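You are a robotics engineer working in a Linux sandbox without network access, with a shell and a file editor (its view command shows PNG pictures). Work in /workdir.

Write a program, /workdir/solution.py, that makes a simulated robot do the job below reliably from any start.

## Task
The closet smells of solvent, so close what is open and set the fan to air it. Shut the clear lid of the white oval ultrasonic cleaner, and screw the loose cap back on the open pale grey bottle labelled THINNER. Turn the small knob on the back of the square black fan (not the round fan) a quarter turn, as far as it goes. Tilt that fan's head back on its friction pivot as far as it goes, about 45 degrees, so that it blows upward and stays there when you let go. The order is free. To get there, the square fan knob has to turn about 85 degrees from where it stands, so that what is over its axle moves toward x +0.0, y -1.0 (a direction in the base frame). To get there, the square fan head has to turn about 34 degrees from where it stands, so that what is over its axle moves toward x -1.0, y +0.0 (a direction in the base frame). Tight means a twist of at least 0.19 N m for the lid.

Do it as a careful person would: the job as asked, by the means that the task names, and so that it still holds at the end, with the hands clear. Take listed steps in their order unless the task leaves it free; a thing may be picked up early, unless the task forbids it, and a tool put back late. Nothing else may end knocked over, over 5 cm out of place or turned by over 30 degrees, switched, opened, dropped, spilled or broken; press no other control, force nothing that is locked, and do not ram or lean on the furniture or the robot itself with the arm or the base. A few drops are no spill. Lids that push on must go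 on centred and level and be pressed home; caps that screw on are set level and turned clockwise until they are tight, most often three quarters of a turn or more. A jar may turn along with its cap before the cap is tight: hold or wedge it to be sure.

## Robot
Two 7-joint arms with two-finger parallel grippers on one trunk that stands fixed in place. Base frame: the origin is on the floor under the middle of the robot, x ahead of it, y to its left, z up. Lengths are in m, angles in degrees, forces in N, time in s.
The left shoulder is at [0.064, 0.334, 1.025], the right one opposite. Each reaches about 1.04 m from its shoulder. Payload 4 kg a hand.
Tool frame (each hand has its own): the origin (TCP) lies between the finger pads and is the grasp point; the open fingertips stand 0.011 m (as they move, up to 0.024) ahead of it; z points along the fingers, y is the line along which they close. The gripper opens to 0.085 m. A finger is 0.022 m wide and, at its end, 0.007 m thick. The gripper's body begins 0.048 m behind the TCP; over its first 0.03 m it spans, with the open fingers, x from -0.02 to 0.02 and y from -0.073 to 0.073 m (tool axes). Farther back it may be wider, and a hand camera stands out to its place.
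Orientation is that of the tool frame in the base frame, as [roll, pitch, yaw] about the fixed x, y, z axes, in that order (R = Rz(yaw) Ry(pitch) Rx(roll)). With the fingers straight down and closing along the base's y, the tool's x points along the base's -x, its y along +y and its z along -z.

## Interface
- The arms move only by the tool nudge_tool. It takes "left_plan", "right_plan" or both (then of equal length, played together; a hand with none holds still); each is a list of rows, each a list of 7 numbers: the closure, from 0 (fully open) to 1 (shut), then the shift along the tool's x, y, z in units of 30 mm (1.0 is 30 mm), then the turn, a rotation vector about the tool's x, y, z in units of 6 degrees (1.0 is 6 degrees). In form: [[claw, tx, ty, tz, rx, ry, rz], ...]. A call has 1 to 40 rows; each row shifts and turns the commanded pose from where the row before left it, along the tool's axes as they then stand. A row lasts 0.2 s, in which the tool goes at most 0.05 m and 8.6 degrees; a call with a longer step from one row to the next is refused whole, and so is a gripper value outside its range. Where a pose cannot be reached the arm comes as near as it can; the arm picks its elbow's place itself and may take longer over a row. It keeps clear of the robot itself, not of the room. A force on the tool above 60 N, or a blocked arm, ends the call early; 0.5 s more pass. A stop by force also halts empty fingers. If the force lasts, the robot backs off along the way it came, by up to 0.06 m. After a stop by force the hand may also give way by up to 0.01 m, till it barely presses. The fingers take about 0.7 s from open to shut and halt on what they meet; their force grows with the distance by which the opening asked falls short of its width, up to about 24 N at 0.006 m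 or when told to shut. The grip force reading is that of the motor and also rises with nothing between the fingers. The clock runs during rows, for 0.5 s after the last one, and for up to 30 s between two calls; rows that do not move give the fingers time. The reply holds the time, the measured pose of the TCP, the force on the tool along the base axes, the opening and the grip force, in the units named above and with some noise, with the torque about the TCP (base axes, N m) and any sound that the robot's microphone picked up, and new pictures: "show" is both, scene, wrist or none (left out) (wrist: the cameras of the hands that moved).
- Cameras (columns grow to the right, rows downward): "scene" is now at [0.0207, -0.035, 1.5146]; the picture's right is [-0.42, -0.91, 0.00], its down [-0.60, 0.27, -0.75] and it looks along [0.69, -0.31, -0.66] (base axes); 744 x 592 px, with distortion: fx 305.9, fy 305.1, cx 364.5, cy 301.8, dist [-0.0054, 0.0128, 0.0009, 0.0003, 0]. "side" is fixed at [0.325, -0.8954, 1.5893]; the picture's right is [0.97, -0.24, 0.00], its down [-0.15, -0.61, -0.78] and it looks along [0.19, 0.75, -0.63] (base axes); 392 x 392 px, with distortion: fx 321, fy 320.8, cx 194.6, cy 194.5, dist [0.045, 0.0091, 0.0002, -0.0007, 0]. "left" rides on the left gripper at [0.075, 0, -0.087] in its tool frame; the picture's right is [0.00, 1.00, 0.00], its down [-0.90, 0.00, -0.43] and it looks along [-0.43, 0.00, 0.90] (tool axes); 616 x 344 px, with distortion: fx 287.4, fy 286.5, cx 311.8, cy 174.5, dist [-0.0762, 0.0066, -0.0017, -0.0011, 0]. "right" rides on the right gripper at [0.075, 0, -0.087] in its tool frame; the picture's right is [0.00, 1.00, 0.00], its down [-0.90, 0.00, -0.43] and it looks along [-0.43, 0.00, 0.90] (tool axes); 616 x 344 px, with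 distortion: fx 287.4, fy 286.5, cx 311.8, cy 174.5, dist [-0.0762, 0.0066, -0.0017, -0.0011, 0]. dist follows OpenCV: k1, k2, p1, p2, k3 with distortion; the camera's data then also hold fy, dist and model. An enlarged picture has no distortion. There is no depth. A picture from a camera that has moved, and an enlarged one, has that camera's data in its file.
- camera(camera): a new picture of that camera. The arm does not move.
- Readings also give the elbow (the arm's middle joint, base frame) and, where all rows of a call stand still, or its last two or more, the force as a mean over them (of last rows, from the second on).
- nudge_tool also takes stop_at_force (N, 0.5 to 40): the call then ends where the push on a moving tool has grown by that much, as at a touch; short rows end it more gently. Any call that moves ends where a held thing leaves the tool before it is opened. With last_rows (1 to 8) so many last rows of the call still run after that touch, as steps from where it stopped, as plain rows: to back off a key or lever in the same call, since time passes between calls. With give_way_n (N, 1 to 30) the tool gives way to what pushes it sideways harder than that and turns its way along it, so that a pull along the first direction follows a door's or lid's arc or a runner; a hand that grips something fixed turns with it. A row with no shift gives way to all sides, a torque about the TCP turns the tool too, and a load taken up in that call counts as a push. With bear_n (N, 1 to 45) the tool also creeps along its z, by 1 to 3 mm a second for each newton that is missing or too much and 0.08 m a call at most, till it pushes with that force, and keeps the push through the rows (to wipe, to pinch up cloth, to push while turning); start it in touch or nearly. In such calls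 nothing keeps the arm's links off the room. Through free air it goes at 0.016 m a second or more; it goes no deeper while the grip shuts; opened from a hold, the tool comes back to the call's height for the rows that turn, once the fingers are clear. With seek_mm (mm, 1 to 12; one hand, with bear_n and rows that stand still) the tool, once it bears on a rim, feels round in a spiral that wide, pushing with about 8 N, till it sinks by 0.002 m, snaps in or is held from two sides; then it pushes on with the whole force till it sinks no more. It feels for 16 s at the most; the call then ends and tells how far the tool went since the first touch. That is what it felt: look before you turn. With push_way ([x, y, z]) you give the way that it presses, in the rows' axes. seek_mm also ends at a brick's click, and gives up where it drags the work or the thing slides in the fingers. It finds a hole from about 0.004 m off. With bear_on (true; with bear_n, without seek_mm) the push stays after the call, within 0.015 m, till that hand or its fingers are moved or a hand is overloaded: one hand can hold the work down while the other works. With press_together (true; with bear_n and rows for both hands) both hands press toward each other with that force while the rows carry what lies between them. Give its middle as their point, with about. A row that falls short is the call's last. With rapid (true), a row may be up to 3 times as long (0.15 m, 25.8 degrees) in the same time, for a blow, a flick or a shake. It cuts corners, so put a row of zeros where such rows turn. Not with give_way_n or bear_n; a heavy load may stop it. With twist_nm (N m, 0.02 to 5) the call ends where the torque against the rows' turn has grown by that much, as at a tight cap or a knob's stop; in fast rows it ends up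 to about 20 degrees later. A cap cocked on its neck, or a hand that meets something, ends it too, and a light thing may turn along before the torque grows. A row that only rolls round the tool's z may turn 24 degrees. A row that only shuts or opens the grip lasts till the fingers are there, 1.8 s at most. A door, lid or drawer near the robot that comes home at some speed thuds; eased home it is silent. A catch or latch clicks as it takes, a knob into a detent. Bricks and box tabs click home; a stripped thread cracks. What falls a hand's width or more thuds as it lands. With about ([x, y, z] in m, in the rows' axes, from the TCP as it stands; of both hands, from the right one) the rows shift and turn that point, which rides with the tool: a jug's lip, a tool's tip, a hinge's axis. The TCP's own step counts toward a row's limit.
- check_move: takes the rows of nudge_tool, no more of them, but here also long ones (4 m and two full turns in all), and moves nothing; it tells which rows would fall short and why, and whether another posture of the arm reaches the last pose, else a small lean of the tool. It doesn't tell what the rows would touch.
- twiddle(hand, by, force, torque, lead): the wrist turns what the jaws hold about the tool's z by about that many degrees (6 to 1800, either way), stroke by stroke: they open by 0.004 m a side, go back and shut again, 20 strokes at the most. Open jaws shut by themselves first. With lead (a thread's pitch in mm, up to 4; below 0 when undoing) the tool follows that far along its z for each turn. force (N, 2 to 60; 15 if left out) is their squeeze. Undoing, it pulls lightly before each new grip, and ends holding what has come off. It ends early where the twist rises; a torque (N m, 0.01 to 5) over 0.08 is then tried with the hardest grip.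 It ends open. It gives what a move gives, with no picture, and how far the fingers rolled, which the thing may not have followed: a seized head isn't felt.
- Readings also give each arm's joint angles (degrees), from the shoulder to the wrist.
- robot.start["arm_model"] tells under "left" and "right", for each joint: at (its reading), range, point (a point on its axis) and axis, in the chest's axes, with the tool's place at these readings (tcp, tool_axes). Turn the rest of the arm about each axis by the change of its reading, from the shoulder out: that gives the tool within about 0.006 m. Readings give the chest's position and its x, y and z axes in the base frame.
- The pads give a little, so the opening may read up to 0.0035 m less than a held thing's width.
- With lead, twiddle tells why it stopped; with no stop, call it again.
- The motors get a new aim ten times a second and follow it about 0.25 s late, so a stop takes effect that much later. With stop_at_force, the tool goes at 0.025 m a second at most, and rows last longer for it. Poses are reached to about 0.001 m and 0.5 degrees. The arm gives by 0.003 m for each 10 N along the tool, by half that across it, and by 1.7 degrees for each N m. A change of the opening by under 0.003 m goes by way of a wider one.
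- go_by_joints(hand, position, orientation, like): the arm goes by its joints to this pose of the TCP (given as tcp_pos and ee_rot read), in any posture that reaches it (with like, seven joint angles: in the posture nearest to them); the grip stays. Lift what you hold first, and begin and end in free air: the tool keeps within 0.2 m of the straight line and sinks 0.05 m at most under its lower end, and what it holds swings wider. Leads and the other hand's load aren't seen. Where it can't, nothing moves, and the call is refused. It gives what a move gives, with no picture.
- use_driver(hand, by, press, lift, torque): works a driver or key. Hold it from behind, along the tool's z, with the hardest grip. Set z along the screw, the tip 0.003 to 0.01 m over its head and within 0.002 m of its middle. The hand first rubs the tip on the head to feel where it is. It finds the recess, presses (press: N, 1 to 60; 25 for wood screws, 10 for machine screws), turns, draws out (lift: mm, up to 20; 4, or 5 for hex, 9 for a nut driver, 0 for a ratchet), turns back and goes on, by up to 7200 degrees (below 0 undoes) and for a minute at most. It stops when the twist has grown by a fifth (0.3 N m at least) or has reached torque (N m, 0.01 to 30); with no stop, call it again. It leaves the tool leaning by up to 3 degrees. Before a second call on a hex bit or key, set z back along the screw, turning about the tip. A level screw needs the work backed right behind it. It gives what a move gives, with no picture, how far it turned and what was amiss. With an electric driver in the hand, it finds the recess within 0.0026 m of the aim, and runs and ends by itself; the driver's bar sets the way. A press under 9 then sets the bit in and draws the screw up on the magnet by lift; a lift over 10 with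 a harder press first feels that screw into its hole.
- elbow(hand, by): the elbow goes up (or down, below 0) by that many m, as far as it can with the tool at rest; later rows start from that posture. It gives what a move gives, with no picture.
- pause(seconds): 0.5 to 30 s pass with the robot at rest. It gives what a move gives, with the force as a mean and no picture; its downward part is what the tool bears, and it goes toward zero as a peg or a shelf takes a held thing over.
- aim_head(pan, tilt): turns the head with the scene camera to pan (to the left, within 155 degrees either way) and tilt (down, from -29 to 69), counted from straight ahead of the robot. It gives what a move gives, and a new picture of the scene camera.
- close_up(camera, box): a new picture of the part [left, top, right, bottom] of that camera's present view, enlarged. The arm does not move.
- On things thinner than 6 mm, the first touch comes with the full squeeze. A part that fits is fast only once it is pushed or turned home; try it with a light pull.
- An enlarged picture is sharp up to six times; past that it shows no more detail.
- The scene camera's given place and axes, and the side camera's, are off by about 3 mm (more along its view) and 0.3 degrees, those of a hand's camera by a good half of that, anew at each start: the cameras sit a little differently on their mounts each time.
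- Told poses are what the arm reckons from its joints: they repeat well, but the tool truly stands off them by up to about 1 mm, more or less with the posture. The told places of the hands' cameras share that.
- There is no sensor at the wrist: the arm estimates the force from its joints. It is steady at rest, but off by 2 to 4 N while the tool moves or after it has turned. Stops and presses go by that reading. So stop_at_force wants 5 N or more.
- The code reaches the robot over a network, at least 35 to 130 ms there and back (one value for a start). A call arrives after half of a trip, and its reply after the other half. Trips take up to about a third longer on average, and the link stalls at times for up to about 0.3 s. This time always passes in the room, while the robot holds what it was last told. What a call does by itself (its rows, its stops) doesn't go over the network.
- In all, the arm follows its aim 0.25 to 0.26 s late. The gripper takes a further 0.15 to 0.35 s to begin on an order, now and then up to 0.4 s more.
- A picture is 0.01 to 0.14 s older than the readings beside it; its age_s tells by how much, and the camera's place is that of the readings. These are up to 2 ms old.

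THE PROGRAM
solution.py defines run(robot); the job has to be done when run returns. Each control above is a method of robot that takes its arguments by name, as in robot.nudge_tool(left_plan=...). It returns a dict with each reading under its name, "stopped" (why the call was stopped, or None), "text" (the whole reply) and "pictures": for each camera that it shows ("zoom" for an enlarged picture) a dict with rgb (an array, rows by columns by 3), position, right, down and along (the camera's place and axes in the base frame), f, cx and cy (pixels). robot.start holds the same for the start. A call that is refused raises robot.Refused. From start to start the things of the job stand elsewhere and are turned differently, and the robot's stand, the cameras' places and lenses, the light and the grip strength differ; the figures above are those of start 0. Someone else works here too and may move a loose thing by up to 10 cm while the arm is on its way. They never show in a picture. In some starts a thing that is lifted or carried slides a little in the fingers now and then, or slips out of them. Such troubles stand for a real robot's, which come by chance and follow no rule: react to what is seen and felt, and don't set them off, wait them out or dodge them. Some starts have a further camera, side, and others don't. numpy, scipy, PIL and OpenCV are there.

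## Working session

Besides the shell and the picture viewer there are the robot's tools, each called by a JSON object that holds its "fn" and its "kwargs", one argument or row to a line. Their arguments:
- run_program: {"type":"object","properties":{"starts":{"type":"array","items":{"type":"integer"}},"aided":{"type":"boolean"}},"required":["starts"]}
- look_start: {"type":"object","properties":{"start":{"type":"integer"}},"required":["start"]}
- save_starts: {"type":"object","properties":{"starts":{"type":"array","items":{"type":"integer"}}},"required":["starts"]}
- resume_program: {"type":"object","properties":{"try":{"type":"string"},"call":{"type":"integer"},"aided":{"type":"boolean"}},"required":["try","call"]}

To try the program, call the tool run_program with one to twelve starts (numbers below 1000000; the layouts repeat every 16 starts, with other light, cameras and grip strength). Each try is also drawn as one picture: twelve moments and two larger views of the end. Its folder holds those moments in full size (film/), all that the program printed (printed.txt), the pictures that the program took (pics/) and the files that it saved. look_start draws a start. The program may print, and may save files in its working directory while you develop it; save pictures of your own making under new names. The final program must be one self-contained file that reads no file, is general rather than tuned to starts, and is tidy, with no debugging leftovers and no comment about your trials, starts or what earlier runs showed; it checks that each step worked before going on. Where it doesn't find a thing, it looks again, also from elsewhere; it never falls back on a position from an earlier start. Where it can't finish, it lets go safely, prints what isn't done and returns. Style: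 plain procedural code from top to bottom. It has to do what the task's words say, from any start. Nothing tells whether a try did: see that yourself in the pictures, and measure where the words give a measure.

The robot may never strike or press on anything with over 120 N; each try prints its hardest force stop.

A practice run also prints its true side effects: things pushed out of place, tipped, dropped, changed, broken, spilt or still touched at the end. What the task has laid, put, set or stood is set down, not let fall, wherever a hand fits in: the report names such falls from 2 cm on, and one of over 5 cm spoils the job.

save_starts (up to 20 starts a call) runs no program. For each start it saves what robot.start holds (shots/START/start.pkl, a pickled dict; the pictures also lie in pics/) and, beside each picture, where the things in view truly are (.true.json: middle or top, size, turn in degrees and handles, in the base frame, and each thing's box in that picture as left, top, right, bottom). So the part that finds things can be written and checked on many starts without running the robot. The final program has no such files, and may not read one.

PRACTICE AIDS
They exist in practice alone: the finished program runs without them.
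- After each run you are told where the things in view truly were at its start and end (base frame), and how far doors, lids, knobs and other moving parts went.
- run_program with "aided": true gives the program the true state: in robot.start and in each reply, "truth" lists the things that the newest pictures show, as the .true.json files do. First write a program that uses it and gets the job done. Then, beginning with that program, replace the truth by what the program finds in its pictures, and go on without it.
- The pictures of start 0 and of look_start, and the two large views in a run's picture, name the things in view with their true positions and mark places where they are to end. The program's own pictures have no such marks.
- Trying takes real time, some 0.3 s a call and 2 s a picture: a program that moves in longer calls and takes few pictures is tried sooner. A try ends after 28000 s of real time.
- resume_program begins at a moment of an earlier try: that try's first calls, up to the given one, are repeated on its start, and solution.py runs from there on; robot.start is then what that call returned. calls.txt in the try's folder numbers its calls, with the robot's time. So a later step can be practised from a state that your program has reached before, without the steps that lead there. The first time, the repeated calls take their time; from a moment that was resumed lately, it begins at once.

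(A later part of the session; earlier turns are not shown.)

View /workdir/dev/final_caps.png

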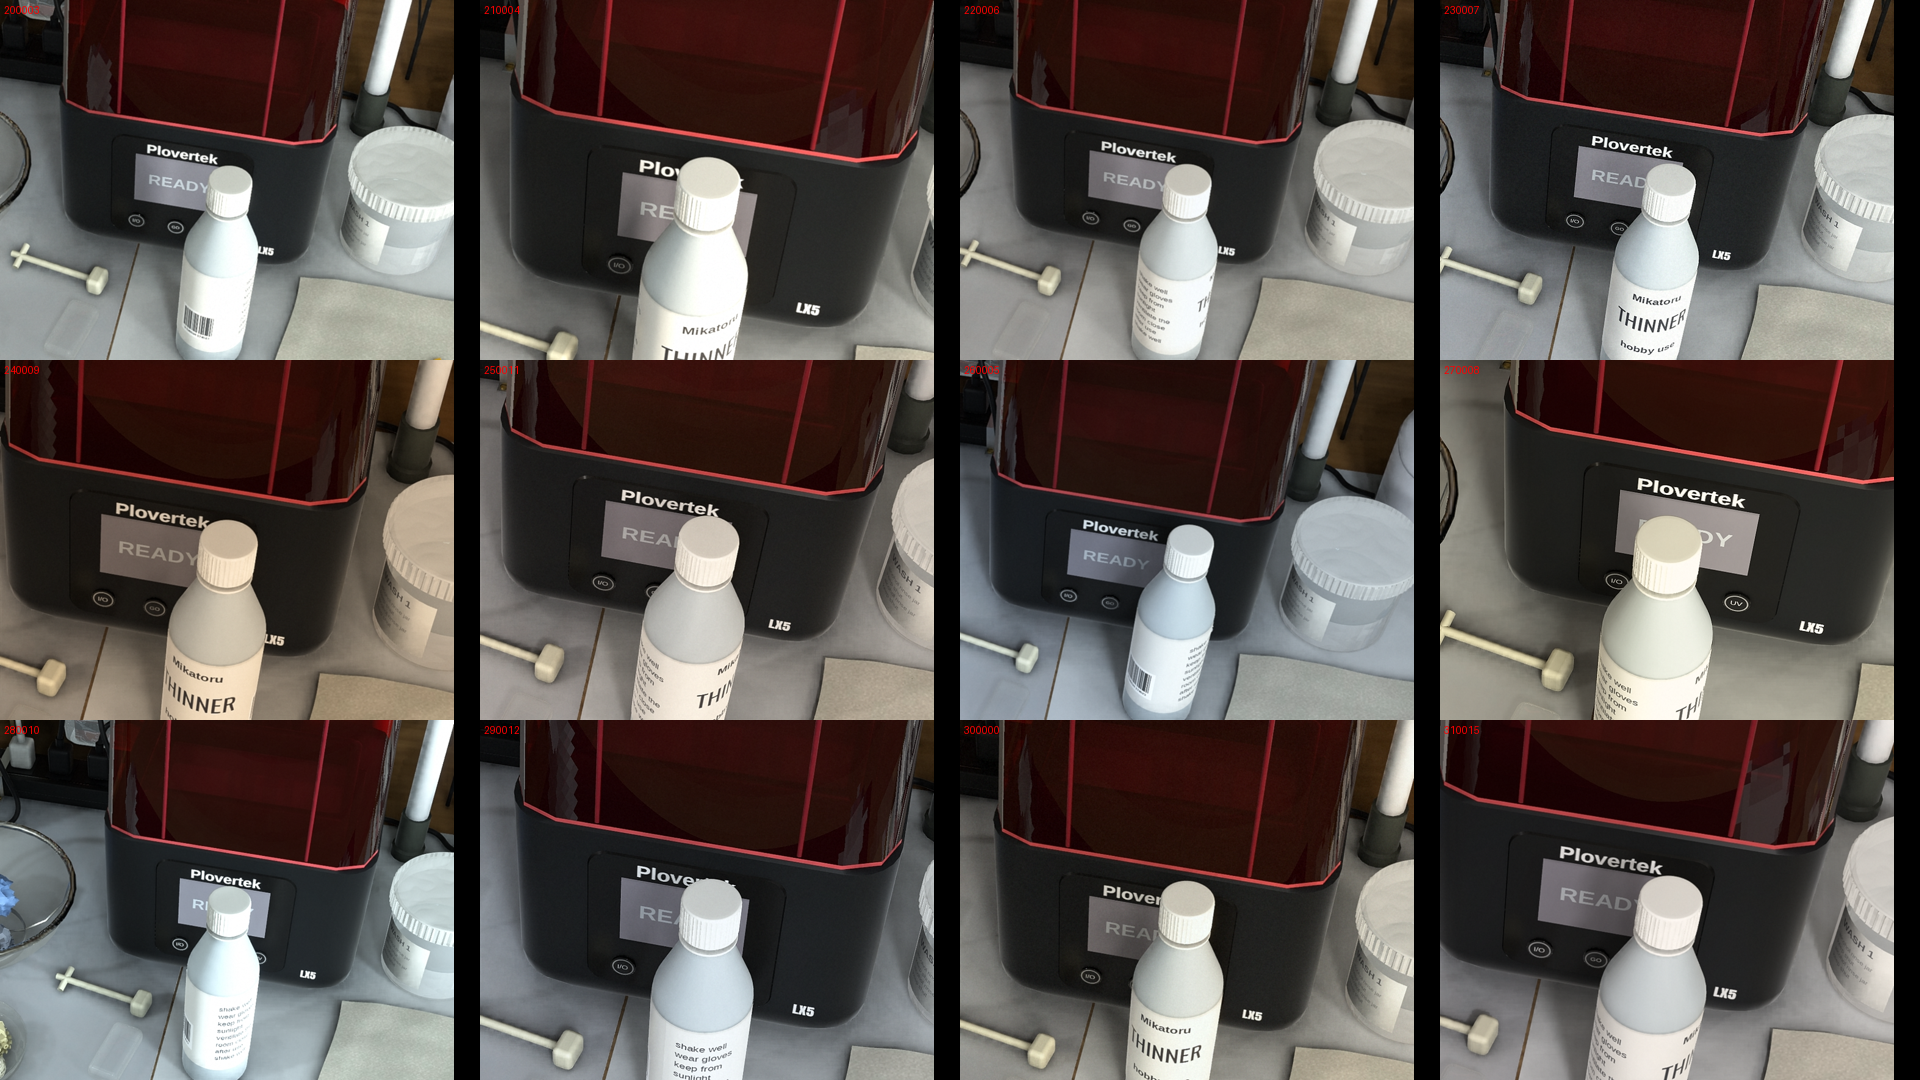

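```bash
cd /workdir; wc -l runs/027_start*/calls.txt; wc -c runs/027_start*/printed.txt; for s in runs/027_start*; do echo "== $s"; diff <(awk '{print $4}' runs/027_start250011/calls.txt) <(awk '{print $4}' $s/calls.txt) | tr '\n' ' '; echo; done; paste <(sed -n 60,104p runs/027_start250011/calls.txt) <(sed -n 60,104p runs/027_start230007/calls.txt); grep -n "^def " solution.py
```

```text
  127 runs/027_start200003/calls.txt
  127 runs/027_start210004/calls.txt
  127 runs/027_start220006/calls.txt
  131 runs/027_start230007/calls.txt
  128 runs/027_start240009/calls.txt
  127 runs/027_start250011/calls.txt
  128 runs/027_start260005/calls.txt
  128 runs/027_start270008/calls.txt
  128 runs/027_start280010/calls.txt
  127 runs/027_start290012/calls.txt
  128 runs/027_start300000/calls.txt
  127 runs/027_start310015/calls.txt
 1533 total
0 runs/027_start200003/printed.txt
0 runs/027_start210004/printed.txt
0 runs/027_start220006/printed.txt
0 runs/027_start230007/printed.txt
0 runs/027_start240009/printed.txt
0 runs/027_start250011/printed.txt
0 runs/027_start260005/printed.txt
0 runs/027_start270008/printed.txt
0 runs/027_start280010/printed.txt
0 runs/027_start290012/printed.txt
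0 runs/027_start300000/printed.txt
0 runs/027_start310015/printed.txt
0 total
== runs/027_start200003
20d19 < close_up 21a21 > close_up 
== runs/027_start210004
20d19 < close_up 21a21 > close_up 
== runs/027_start220006
20d19 < close_up 21a21 > close_up 
== runs/027_start230007
20d19 < close_up 23a23 > close_up 78a79,82 > nudge_tool > close_up > close_up > nudge_tool 
== runs/027_start240009
3a4 > aim_head 20d20 < close_up 21a22 > close_up 
== runs/027_start250011

== runs/027_start260005
2a3 > aim_head 20d20 < close_up 21a22 > close_up 
== runs/027_start270008
2a3 > aim_head 20d20 < close_up 21a22 > close_up 
== runs/027_start280010
3a4 > aim_head 20d20 < close_up 21a22 > close_up 
== runs/027_start290012
20d19 < close_up 21a21 > close_up 
== runs/027_start300000
3a4 > aim_head 20d20 < close_up 21a22 > close_up 
== runs/027_start310015
20d19 < close_up 21a21 > close_up 
60 186.1 s nudge_tool	60 174.8 s nudge_tool
61 189.1 s go_by_joints	61 177.5 s go_by_joints
62 189.2 s close_up	62 177.6 s close_up
63 189.5 s close_up	63 177.9 s close_up
64 190.9 s nudge_tool	64 179.1 s nudge_tool
65 198.4 s nudge_tool	65 186.5 s nudge_tool
66 198.5 s close_up	66 186.6 s close_up
67 201.7 s nudge_tool	67 189.9 s nudge_tool
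68 203.6 s nudge_tool	68 191.3 s nudge_tool
69 206.2 s nudge_tool	69 193.7 s nudge_tool
70 209.5 s go_by_joints	70 197.0 s go_by_joints
71 213.9 s go_by_joints	71 201.3 s go_by_joints
72 217.9 s go_by_joints	72 205.3 s go_by_joints
73 220.0 s go_by_joints	73 207.8 s go_by_joints
74 221.4 s nudge_tool	74 209.0 s nudge_tool
75 221.5 s close_up	75 209.1 s close_up
76 223.5 s go_by_joints	76 211.0 s go_by_joints
77 223.6 s close_up	77 211.1 s close_up
78 223.7 s close_up	78 211.3 s close_up
79 224.9 s nudge_tool	79 212.5 s nudge_tool
80 225.0 s close_up	80 212.5 s close_up
81 225.2 s close_up	81 212.7 s close_up
82 230.8 s nudge_tool	82 217.2 s nudge_tool
83 232.2 s nudge_tool	83 218.9 s nudge_tool
84 233.8 s nudge_tool	84 219.0 s close_up
85 234.7 s nudge_tool	85 219.2 s close_up
86 236.0 s nudge_tool	86 224.6 s nudge_tool
87 237.6 s go_by_joints	87 226.1 s nudge_tool
88 237.7 s close_up	88 227.7 s nudge_tool
89 239.5 s nudge_tool	89 228.5 s nudge_tool
90 239.6 s close_up	90 229.8 s nudge_tool
91 243.2 s nudge_tool	91 231.2 s go_by_joints
92 245.2 s nudge_tool	92 231.3 s close_up
93 247.2 s nudge_tool	93 233.4 s nudge_tool
94 248.2 s nudge_tool	94 233.4 s close_up
95 250.4 s go_by_joints	95 237.1 s nudge_tool
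96 251.4 s nudge_tool	96 238.9 s nudge_tool
97 251.5 s close_up	97 240.9 s nudge_tool
98 253.3 s nudge_tool	98 241.9 s nudge_tool
99 259.7 s twiddle	99 244.4 s go_by_joints
100 261.7 s nudge_tool	100 245.4 s nudge_tool
101 268.1 s twiddle	101 245.5 s close_up
102 270.3 s nudge_tool	102 247.2 s nudge_tool
103 276.7 s twiddle	103 253.3 s twiddle
104 278.7 s nudge_tool	104 255.2 s nudge_tool
31:def spin(axis, angle):
35:def heading(azimuth):
39:def azimuth_of(vector):
43:def pointing(azimuth, pitch):
51:def backed(pose, back, up=0.0):
60:def ring(radius, z, facing=0.0, span=180.0):
65:def lathe(*profile):
69:def rounded(half_x, half_y, radius, z):
74:def oval(half_x, half_y, power):
79:def placed(parts, axes, origin):
83:def cleaner_model(p, pic):
91:def fan_model(p, pic):
103:def neck_model(p, pic):
110:def cap_axes(p):
114:def cap_model(p, pic):
126:def bottle_model(p, pic):
141:def project(pic, points):
147:def onto_plane(pic, pixels, point, normal):
154:def edge_field(pic, blur):
169:def edge_support(pic, pixels, normals, blur):
174:def hull_of(pixels):
180:def outside(pixels, hull):
184:def trace(pic, shape):
204:def outline(pic, shape, marks=None):
212:def quality(pic, model, p):
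219:def refine(pics, model, guess, spread, reaches):
247:def best_fit(pics, model, guesses, spread, reaches):
254:def search(pic, model, variants, spread, around, distance):
294:def act(robot, control, **arguments):
298:def tool_pose(hand):
303:def is_at(hand, pose, tolerance=0.015):
308:def set_grip(robot, hand, width):
315:def try_move(robot, hand, poses, step=0.04, rest=0, **options):
334:def move(robot, hand, poses, **options):
339:def arm_pose(hand, angles):
349:def posture(hand, pose):
364:def shoulder(hand):
368:def lies_flat(pose):
372:def swing_arm(robot, hand, pose, angles, halvings=2):
388:def travel(robot, hand, pose):
396:def withdraw(robot, hand):
405:def park(robot, hand):
410:def let_go(robot):
442:def note_camera(camera):
450:def camera_now(camera):
457:def look(robot, camera, point, radius):
477:def sight(robot, camera, thing, point, radius=None, least=0.38):
486:def inspect(robot, camera, thing, point, radius=None):
493:def locate(robot, thing, begin_at):
514:def shut_cleaner(robot):
551:def over_fan(fan):
555:def visit_fan(robot, fan):
561:def head_axes(yaw, tilt):
565:def knob_angle(robot, fan):
580:def turn_knob(robot):
608:def tilt_fan(robot):
641:def refind_bottle(robot, hand, mouth):
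650:def match_neck(pic, mouth):
654:def match_seated_cap(pic, mouth):
659:def is_capped(robot, mouth):
665:def clearance(pose, mouth):
676:def cap_grasp(cap, mouth):
685:def pick_cap(robot, cap, mouth):
705:def carrying(held, place):
713:def measure_over_neck(robot, held, mouth):
739:def beside_bottle(mouth):
743:def seat_cap(robot, held, mouth):
777:def bottle_grasp(mouth):
786:def hold_bottle(robot, mouth):
800:def tighten_cap(robot, mouth):
818:def cap_bottle(robot):
840:def run(robot):
```

View /workdir/runs/027_start250011/film.png

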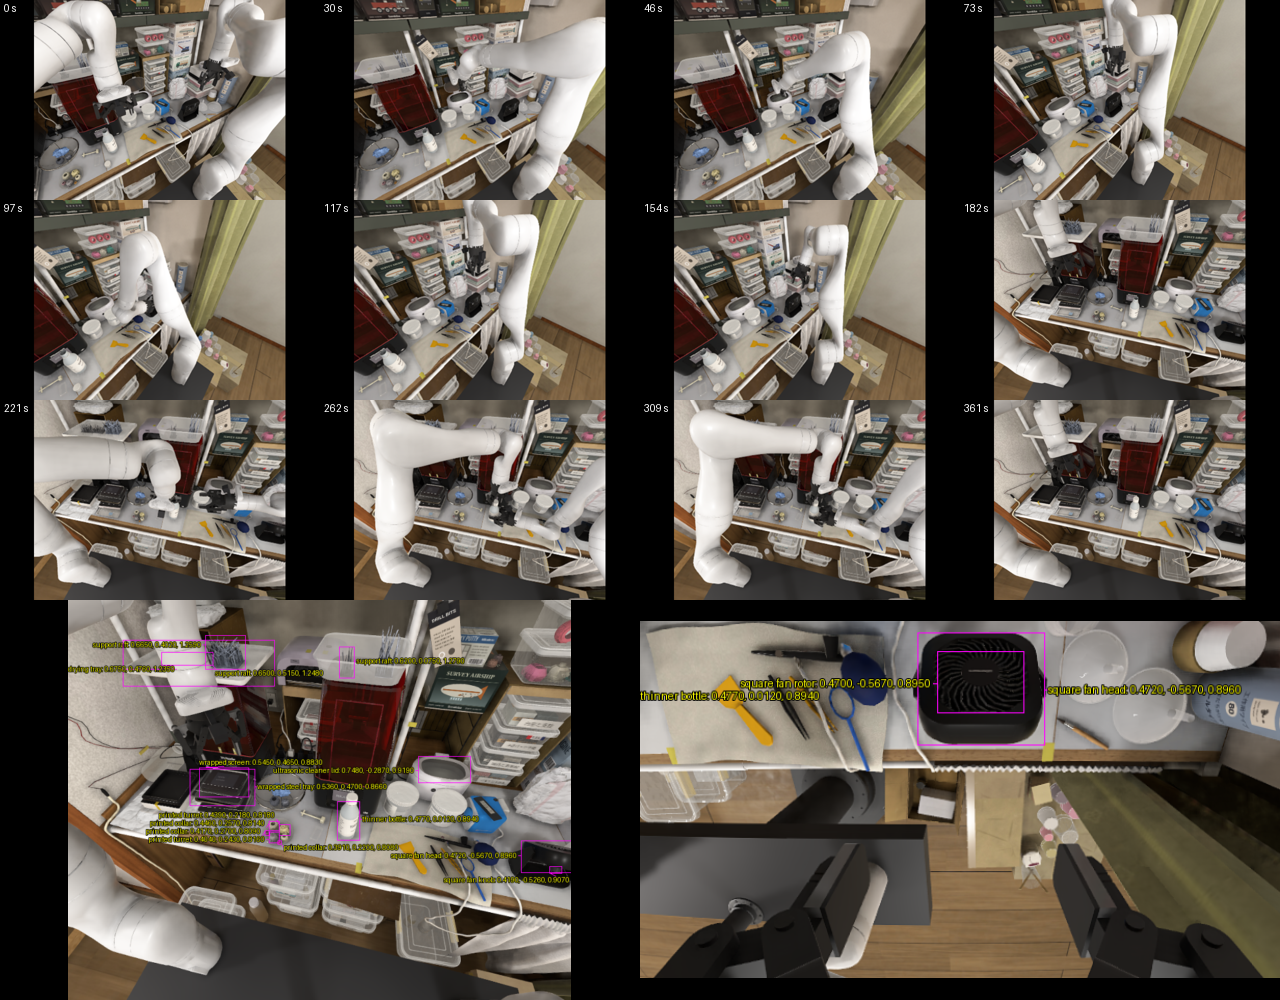

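```bash
cd /workdir; sed -n 705,858p solution.py; paste <(sed -n 76,90p runs/027_start200003/calls.txt) <(sed -n 76,90p runs/027_start230007/calls.txt)
```

```text
def carrying(held, place):
    """The left hand's pose that holds the cap level at this place."""
    offset, cap_up = held
    axes = pointing(180, 115)
    axes = Rotation.align_vectors([Z], [axes @ cap_up])[0].as_matrix() @ axes
    return place - axes @ offset, axes


def measure_over_neck(robot, held, mouth):
    """The held cap and the mouth under it, seen from two sides by both hands' cameras."""
    position, axes = tool_pose("left")
    middle = position + axes @ held[0]
    tip = Rotation.align_vectors([axes @ held[1]], [Z])[0].as_rotvec(degrees=True)
    pad = np.array([[x, y, z] for x in (-0.0125, 0.0125) for y in (0.0145, 0.024)
                    for z in (-0.03, 0.0245)])
    pads = placed([pad, pad * [1, -1, 1]], axes, position)
    pics, mouths = [], []
    for hand in ("left", "right"):
        pic = look(robot, hand, (middle + mouth) / 2, 0.05)
        pic["hidden"] = [project(pic, p)[hull_of(project(pic, p))] for p in pads]
        score, seen = match_neck(pic, mouth)
        if score < 0.35:
            return None
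        pics.append(pic)
        mouths.append(seen)
    pics[1]["position"] = pics[1]["position"] + mouths[0] - mouths[1]
    guesses = [np.r_[middle + 0.005 * axes @ slide, tip[:2]] for slide in (0 * X, X, -X, Z, -Z)]
    score, cap = best_fit(pics, cap_model, guesses, [0.005, 0.005, 0.005, 10, 10],
                          (16, 12, 9, 7, 5, 3, 2, 2))
    if score < 0.35:
        raise RuntimeError("the cap is not to be seen in the hand")
    return ((cap[:3] - position) @ axes, cap_axes(cap)[:, 2] @ axes), mouths[0]


def beside_bottle(mouth):
    return mouth - 0.13 * heading(85) + 0.035 * Z, pointing(85, 15)


def seat_cap(robot, held, mouth):
    """Lowers the held cap, level and centred, onto the neck, and returns where the mouth is.

    Each time that the cap catches on the rim, the aim moves on along a small spiral.
    """
    travel(robot, "right", backed(beside_bottle(mouth), 0.03, 0.08))
    move(robot, "right", [beside_bottle(mouth)])
    mouth = refind_bottle(robot, "right", mouth)
    travel(robot, "left", carrying(held, mouth + 0.05 * Z))
    misses = 0
    for _ in range(12):
        measured = measure_over_neck(robot, held, mouth)
        if measured is None:
            move(robot, "left", [carrying(held, mouth + 0.06 * Z)])
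            mouth = refind_bottle(robot, "right", mouth)
            move(robot, "right", [beside_bottle(mouth)])
            move(robot, "left", [carrying(held, mouth + 0.05 * Z)])
            continue
        held, mouth = measured
        aim = mouth + 0.0003 * misses * heading(100 * misses)
        ready, near, home = (carrying(held, aim + up * Z) for up in (0.036, 0.017, -0.009))
        if not is_at("left", ready, 0.005):
            move(robot, "left", [ready], step=0.008)
            continue
        try_move(robot, "left", [near, home], step=0.002, stop_at_force=7)
        if tool_pose("left")[0][2] < home[0][2] + 0.011:
            del state["cap taken at"]
            withdraw(robot, "left")
            return mouth
        move(robot, "left", [ready], step=0.005)
        misses += 1
    raise RuntimeError("the cap did not go onto the neck")


def bottle_grasp(mouth):
    """A grip on the bottle's body, as far round to the robot's side as the right arm can fold."""
    for azimuth in range(55, 100, 3):
        grasp = backed((mouth - 0.113 * Z, pointing(azimuth, 15)), 0.003)
        if np.linalg.norm(backed(grasp, WRIST + 0.05)[0] - shoulder("right")) > 0.31:
            break
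    return grasp


def hold_bottle(robot, mouth):
    """Takes the bottle in the right hand and returns where its mouth is."""
    set_grip(robot, "right", 0.078)
    travel(robot, "right", backed(beside_bottle(mouth), 0.03, 0.08))
    mouth = refind_bottle(robot, "right", mouth)
    move(robot, "right", [backed(bottle_grasp(mouth), 0.085, 0.08)])
    mouth = refind_bottle(robot, "right", mouth)
    grasp = bottle_grasp(mouth)
    move(robot, "right", [backed(grasp, 0.05), grasp], step=0.012)
    if not 0.05 < set_grip(robot, "right", 0) < 0.06:
        raise RuntimeError("the fingers did not close on the bottle")
    return mouth


def tighten_cap(robot, mouth):
    """Turns the cap in short strokes until three in a row have ended at the asked twist."""
    set_grip(robot, "left", 0.046)
    travel(robot, "left", (mouth + 0.1 * Z, pointing(180, 90)))
    move(robot, "left", [(mouth + 0.05 * Z, pointing(180, 90))])
    score, cap = match_seated_cap(look(robot, "left", mouth, 0.04), mouth)
    if score < 0.4:
        raise RuntimeError("the cap does not sit level on the neck")
    tight = 0
    for _ in range(24):
        move(robot, "left", [(cap[:3] + 0.014 * Z, pointing(218, 90))], step=0.01)
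        act(robot, "twiddle", hand="left", by=50, torque=0.26, lead=4)
        tight = tight + 1 if "torque" in (state["stopped"] or "") else 0
        if tight == 3:
            return
    raise RuntimeError("the cap did not get tight")


def cap_bottle(robot):
    """The right hand holds the bottle, drawn out a little to make room for the left hand."""
    mouth = locate(robot, "bottle", np.array([0.5, 0.05]))[:3]
    if not is_capped(robot, mouth):
        held = pick_cap(robot, locate(robot, "cap", mouth), mouth)
        mouth = seat_cap(robot, held, mouth)
    mouth = hold_bottle(robot, mouth)
    position, axes = tool_pose("right")
    drawn = -X * max(0.025, np.linalg.norm((mouth - shoulder("left"))[:2]) - 0.6)
    move(robot, "right", [(position + drawn, axes)], step=0.004)
    try:
        tighten_cap(robot, mouth + drawn)
    finally:
        withdraw(robot, "left")
        move(robot, "right", [(position, axes)], step=0.004)
    let_go(robot)
    if not is_capped(robot, inspect(robot, "scene", "bottle", mouth)[:3]):
        raise RuntimeError("the cap is not on the bottle")


# ---------------------------------------------------------------- the job

def run(robot):
    state.clear()
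    state.update(robot.start, **{"left claw": 0.0, "right claw": 0.0})
    for camera in ("scene", "left", "right"):
        note_camera(camera)
    for job, step in (("shutting the cleaner's lid", shut_cleaner),
                      ("turning the fan's knob", turn_knob),
                      ("tilting the fan's head", tilt_fan),
                      ("screwing the cap on the bottle", cap_bottle),
                      ("taking the hands away", let_go)):
        for _ in range(4):
            try:
                let_go(robot)
                step(robot)
                break
            except (RuntimeError, robot.Refused) as trouble:
                print(f"Trouble in {job}: {trouble}.")
        else:
            print(f"Not done: {job}.")
76 229.8 s go_by_joints	76 211.0 s go_by_joints
77 229.9 s close_up	77 211.1 s close_up
78 230.2 s close_up	78 211.3 s close_up
79 231.4 s nudge_tool	79 212.5 s nudge_tool
80 231.6 s close_up	80 212.5 s close_up
81 231.8 s close_up	81 212.7 s close_up
82 237.7 s nudge_tool	82 217.2 s nudge_tool
83 238.9 s nudge_tool	83 218.9 s nudge_tool
84 240.3 s nudge_tool	84 219.0 s close_up
85 241.2 s nudge_tool	85 219.2 s close_up
86 242.5 s nudge_tool	86 224.6 s nudge_tool
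87 244.0 s go_by_joints	87 226.1 s nudge_tool
88 244.1 s close_up	88 227.7 s nudge_tool
89 246.4 s nudge_tool	89 228.5 s nudge_tool
90 246.5 s close_up	90 229.8 s nudge_tool
```

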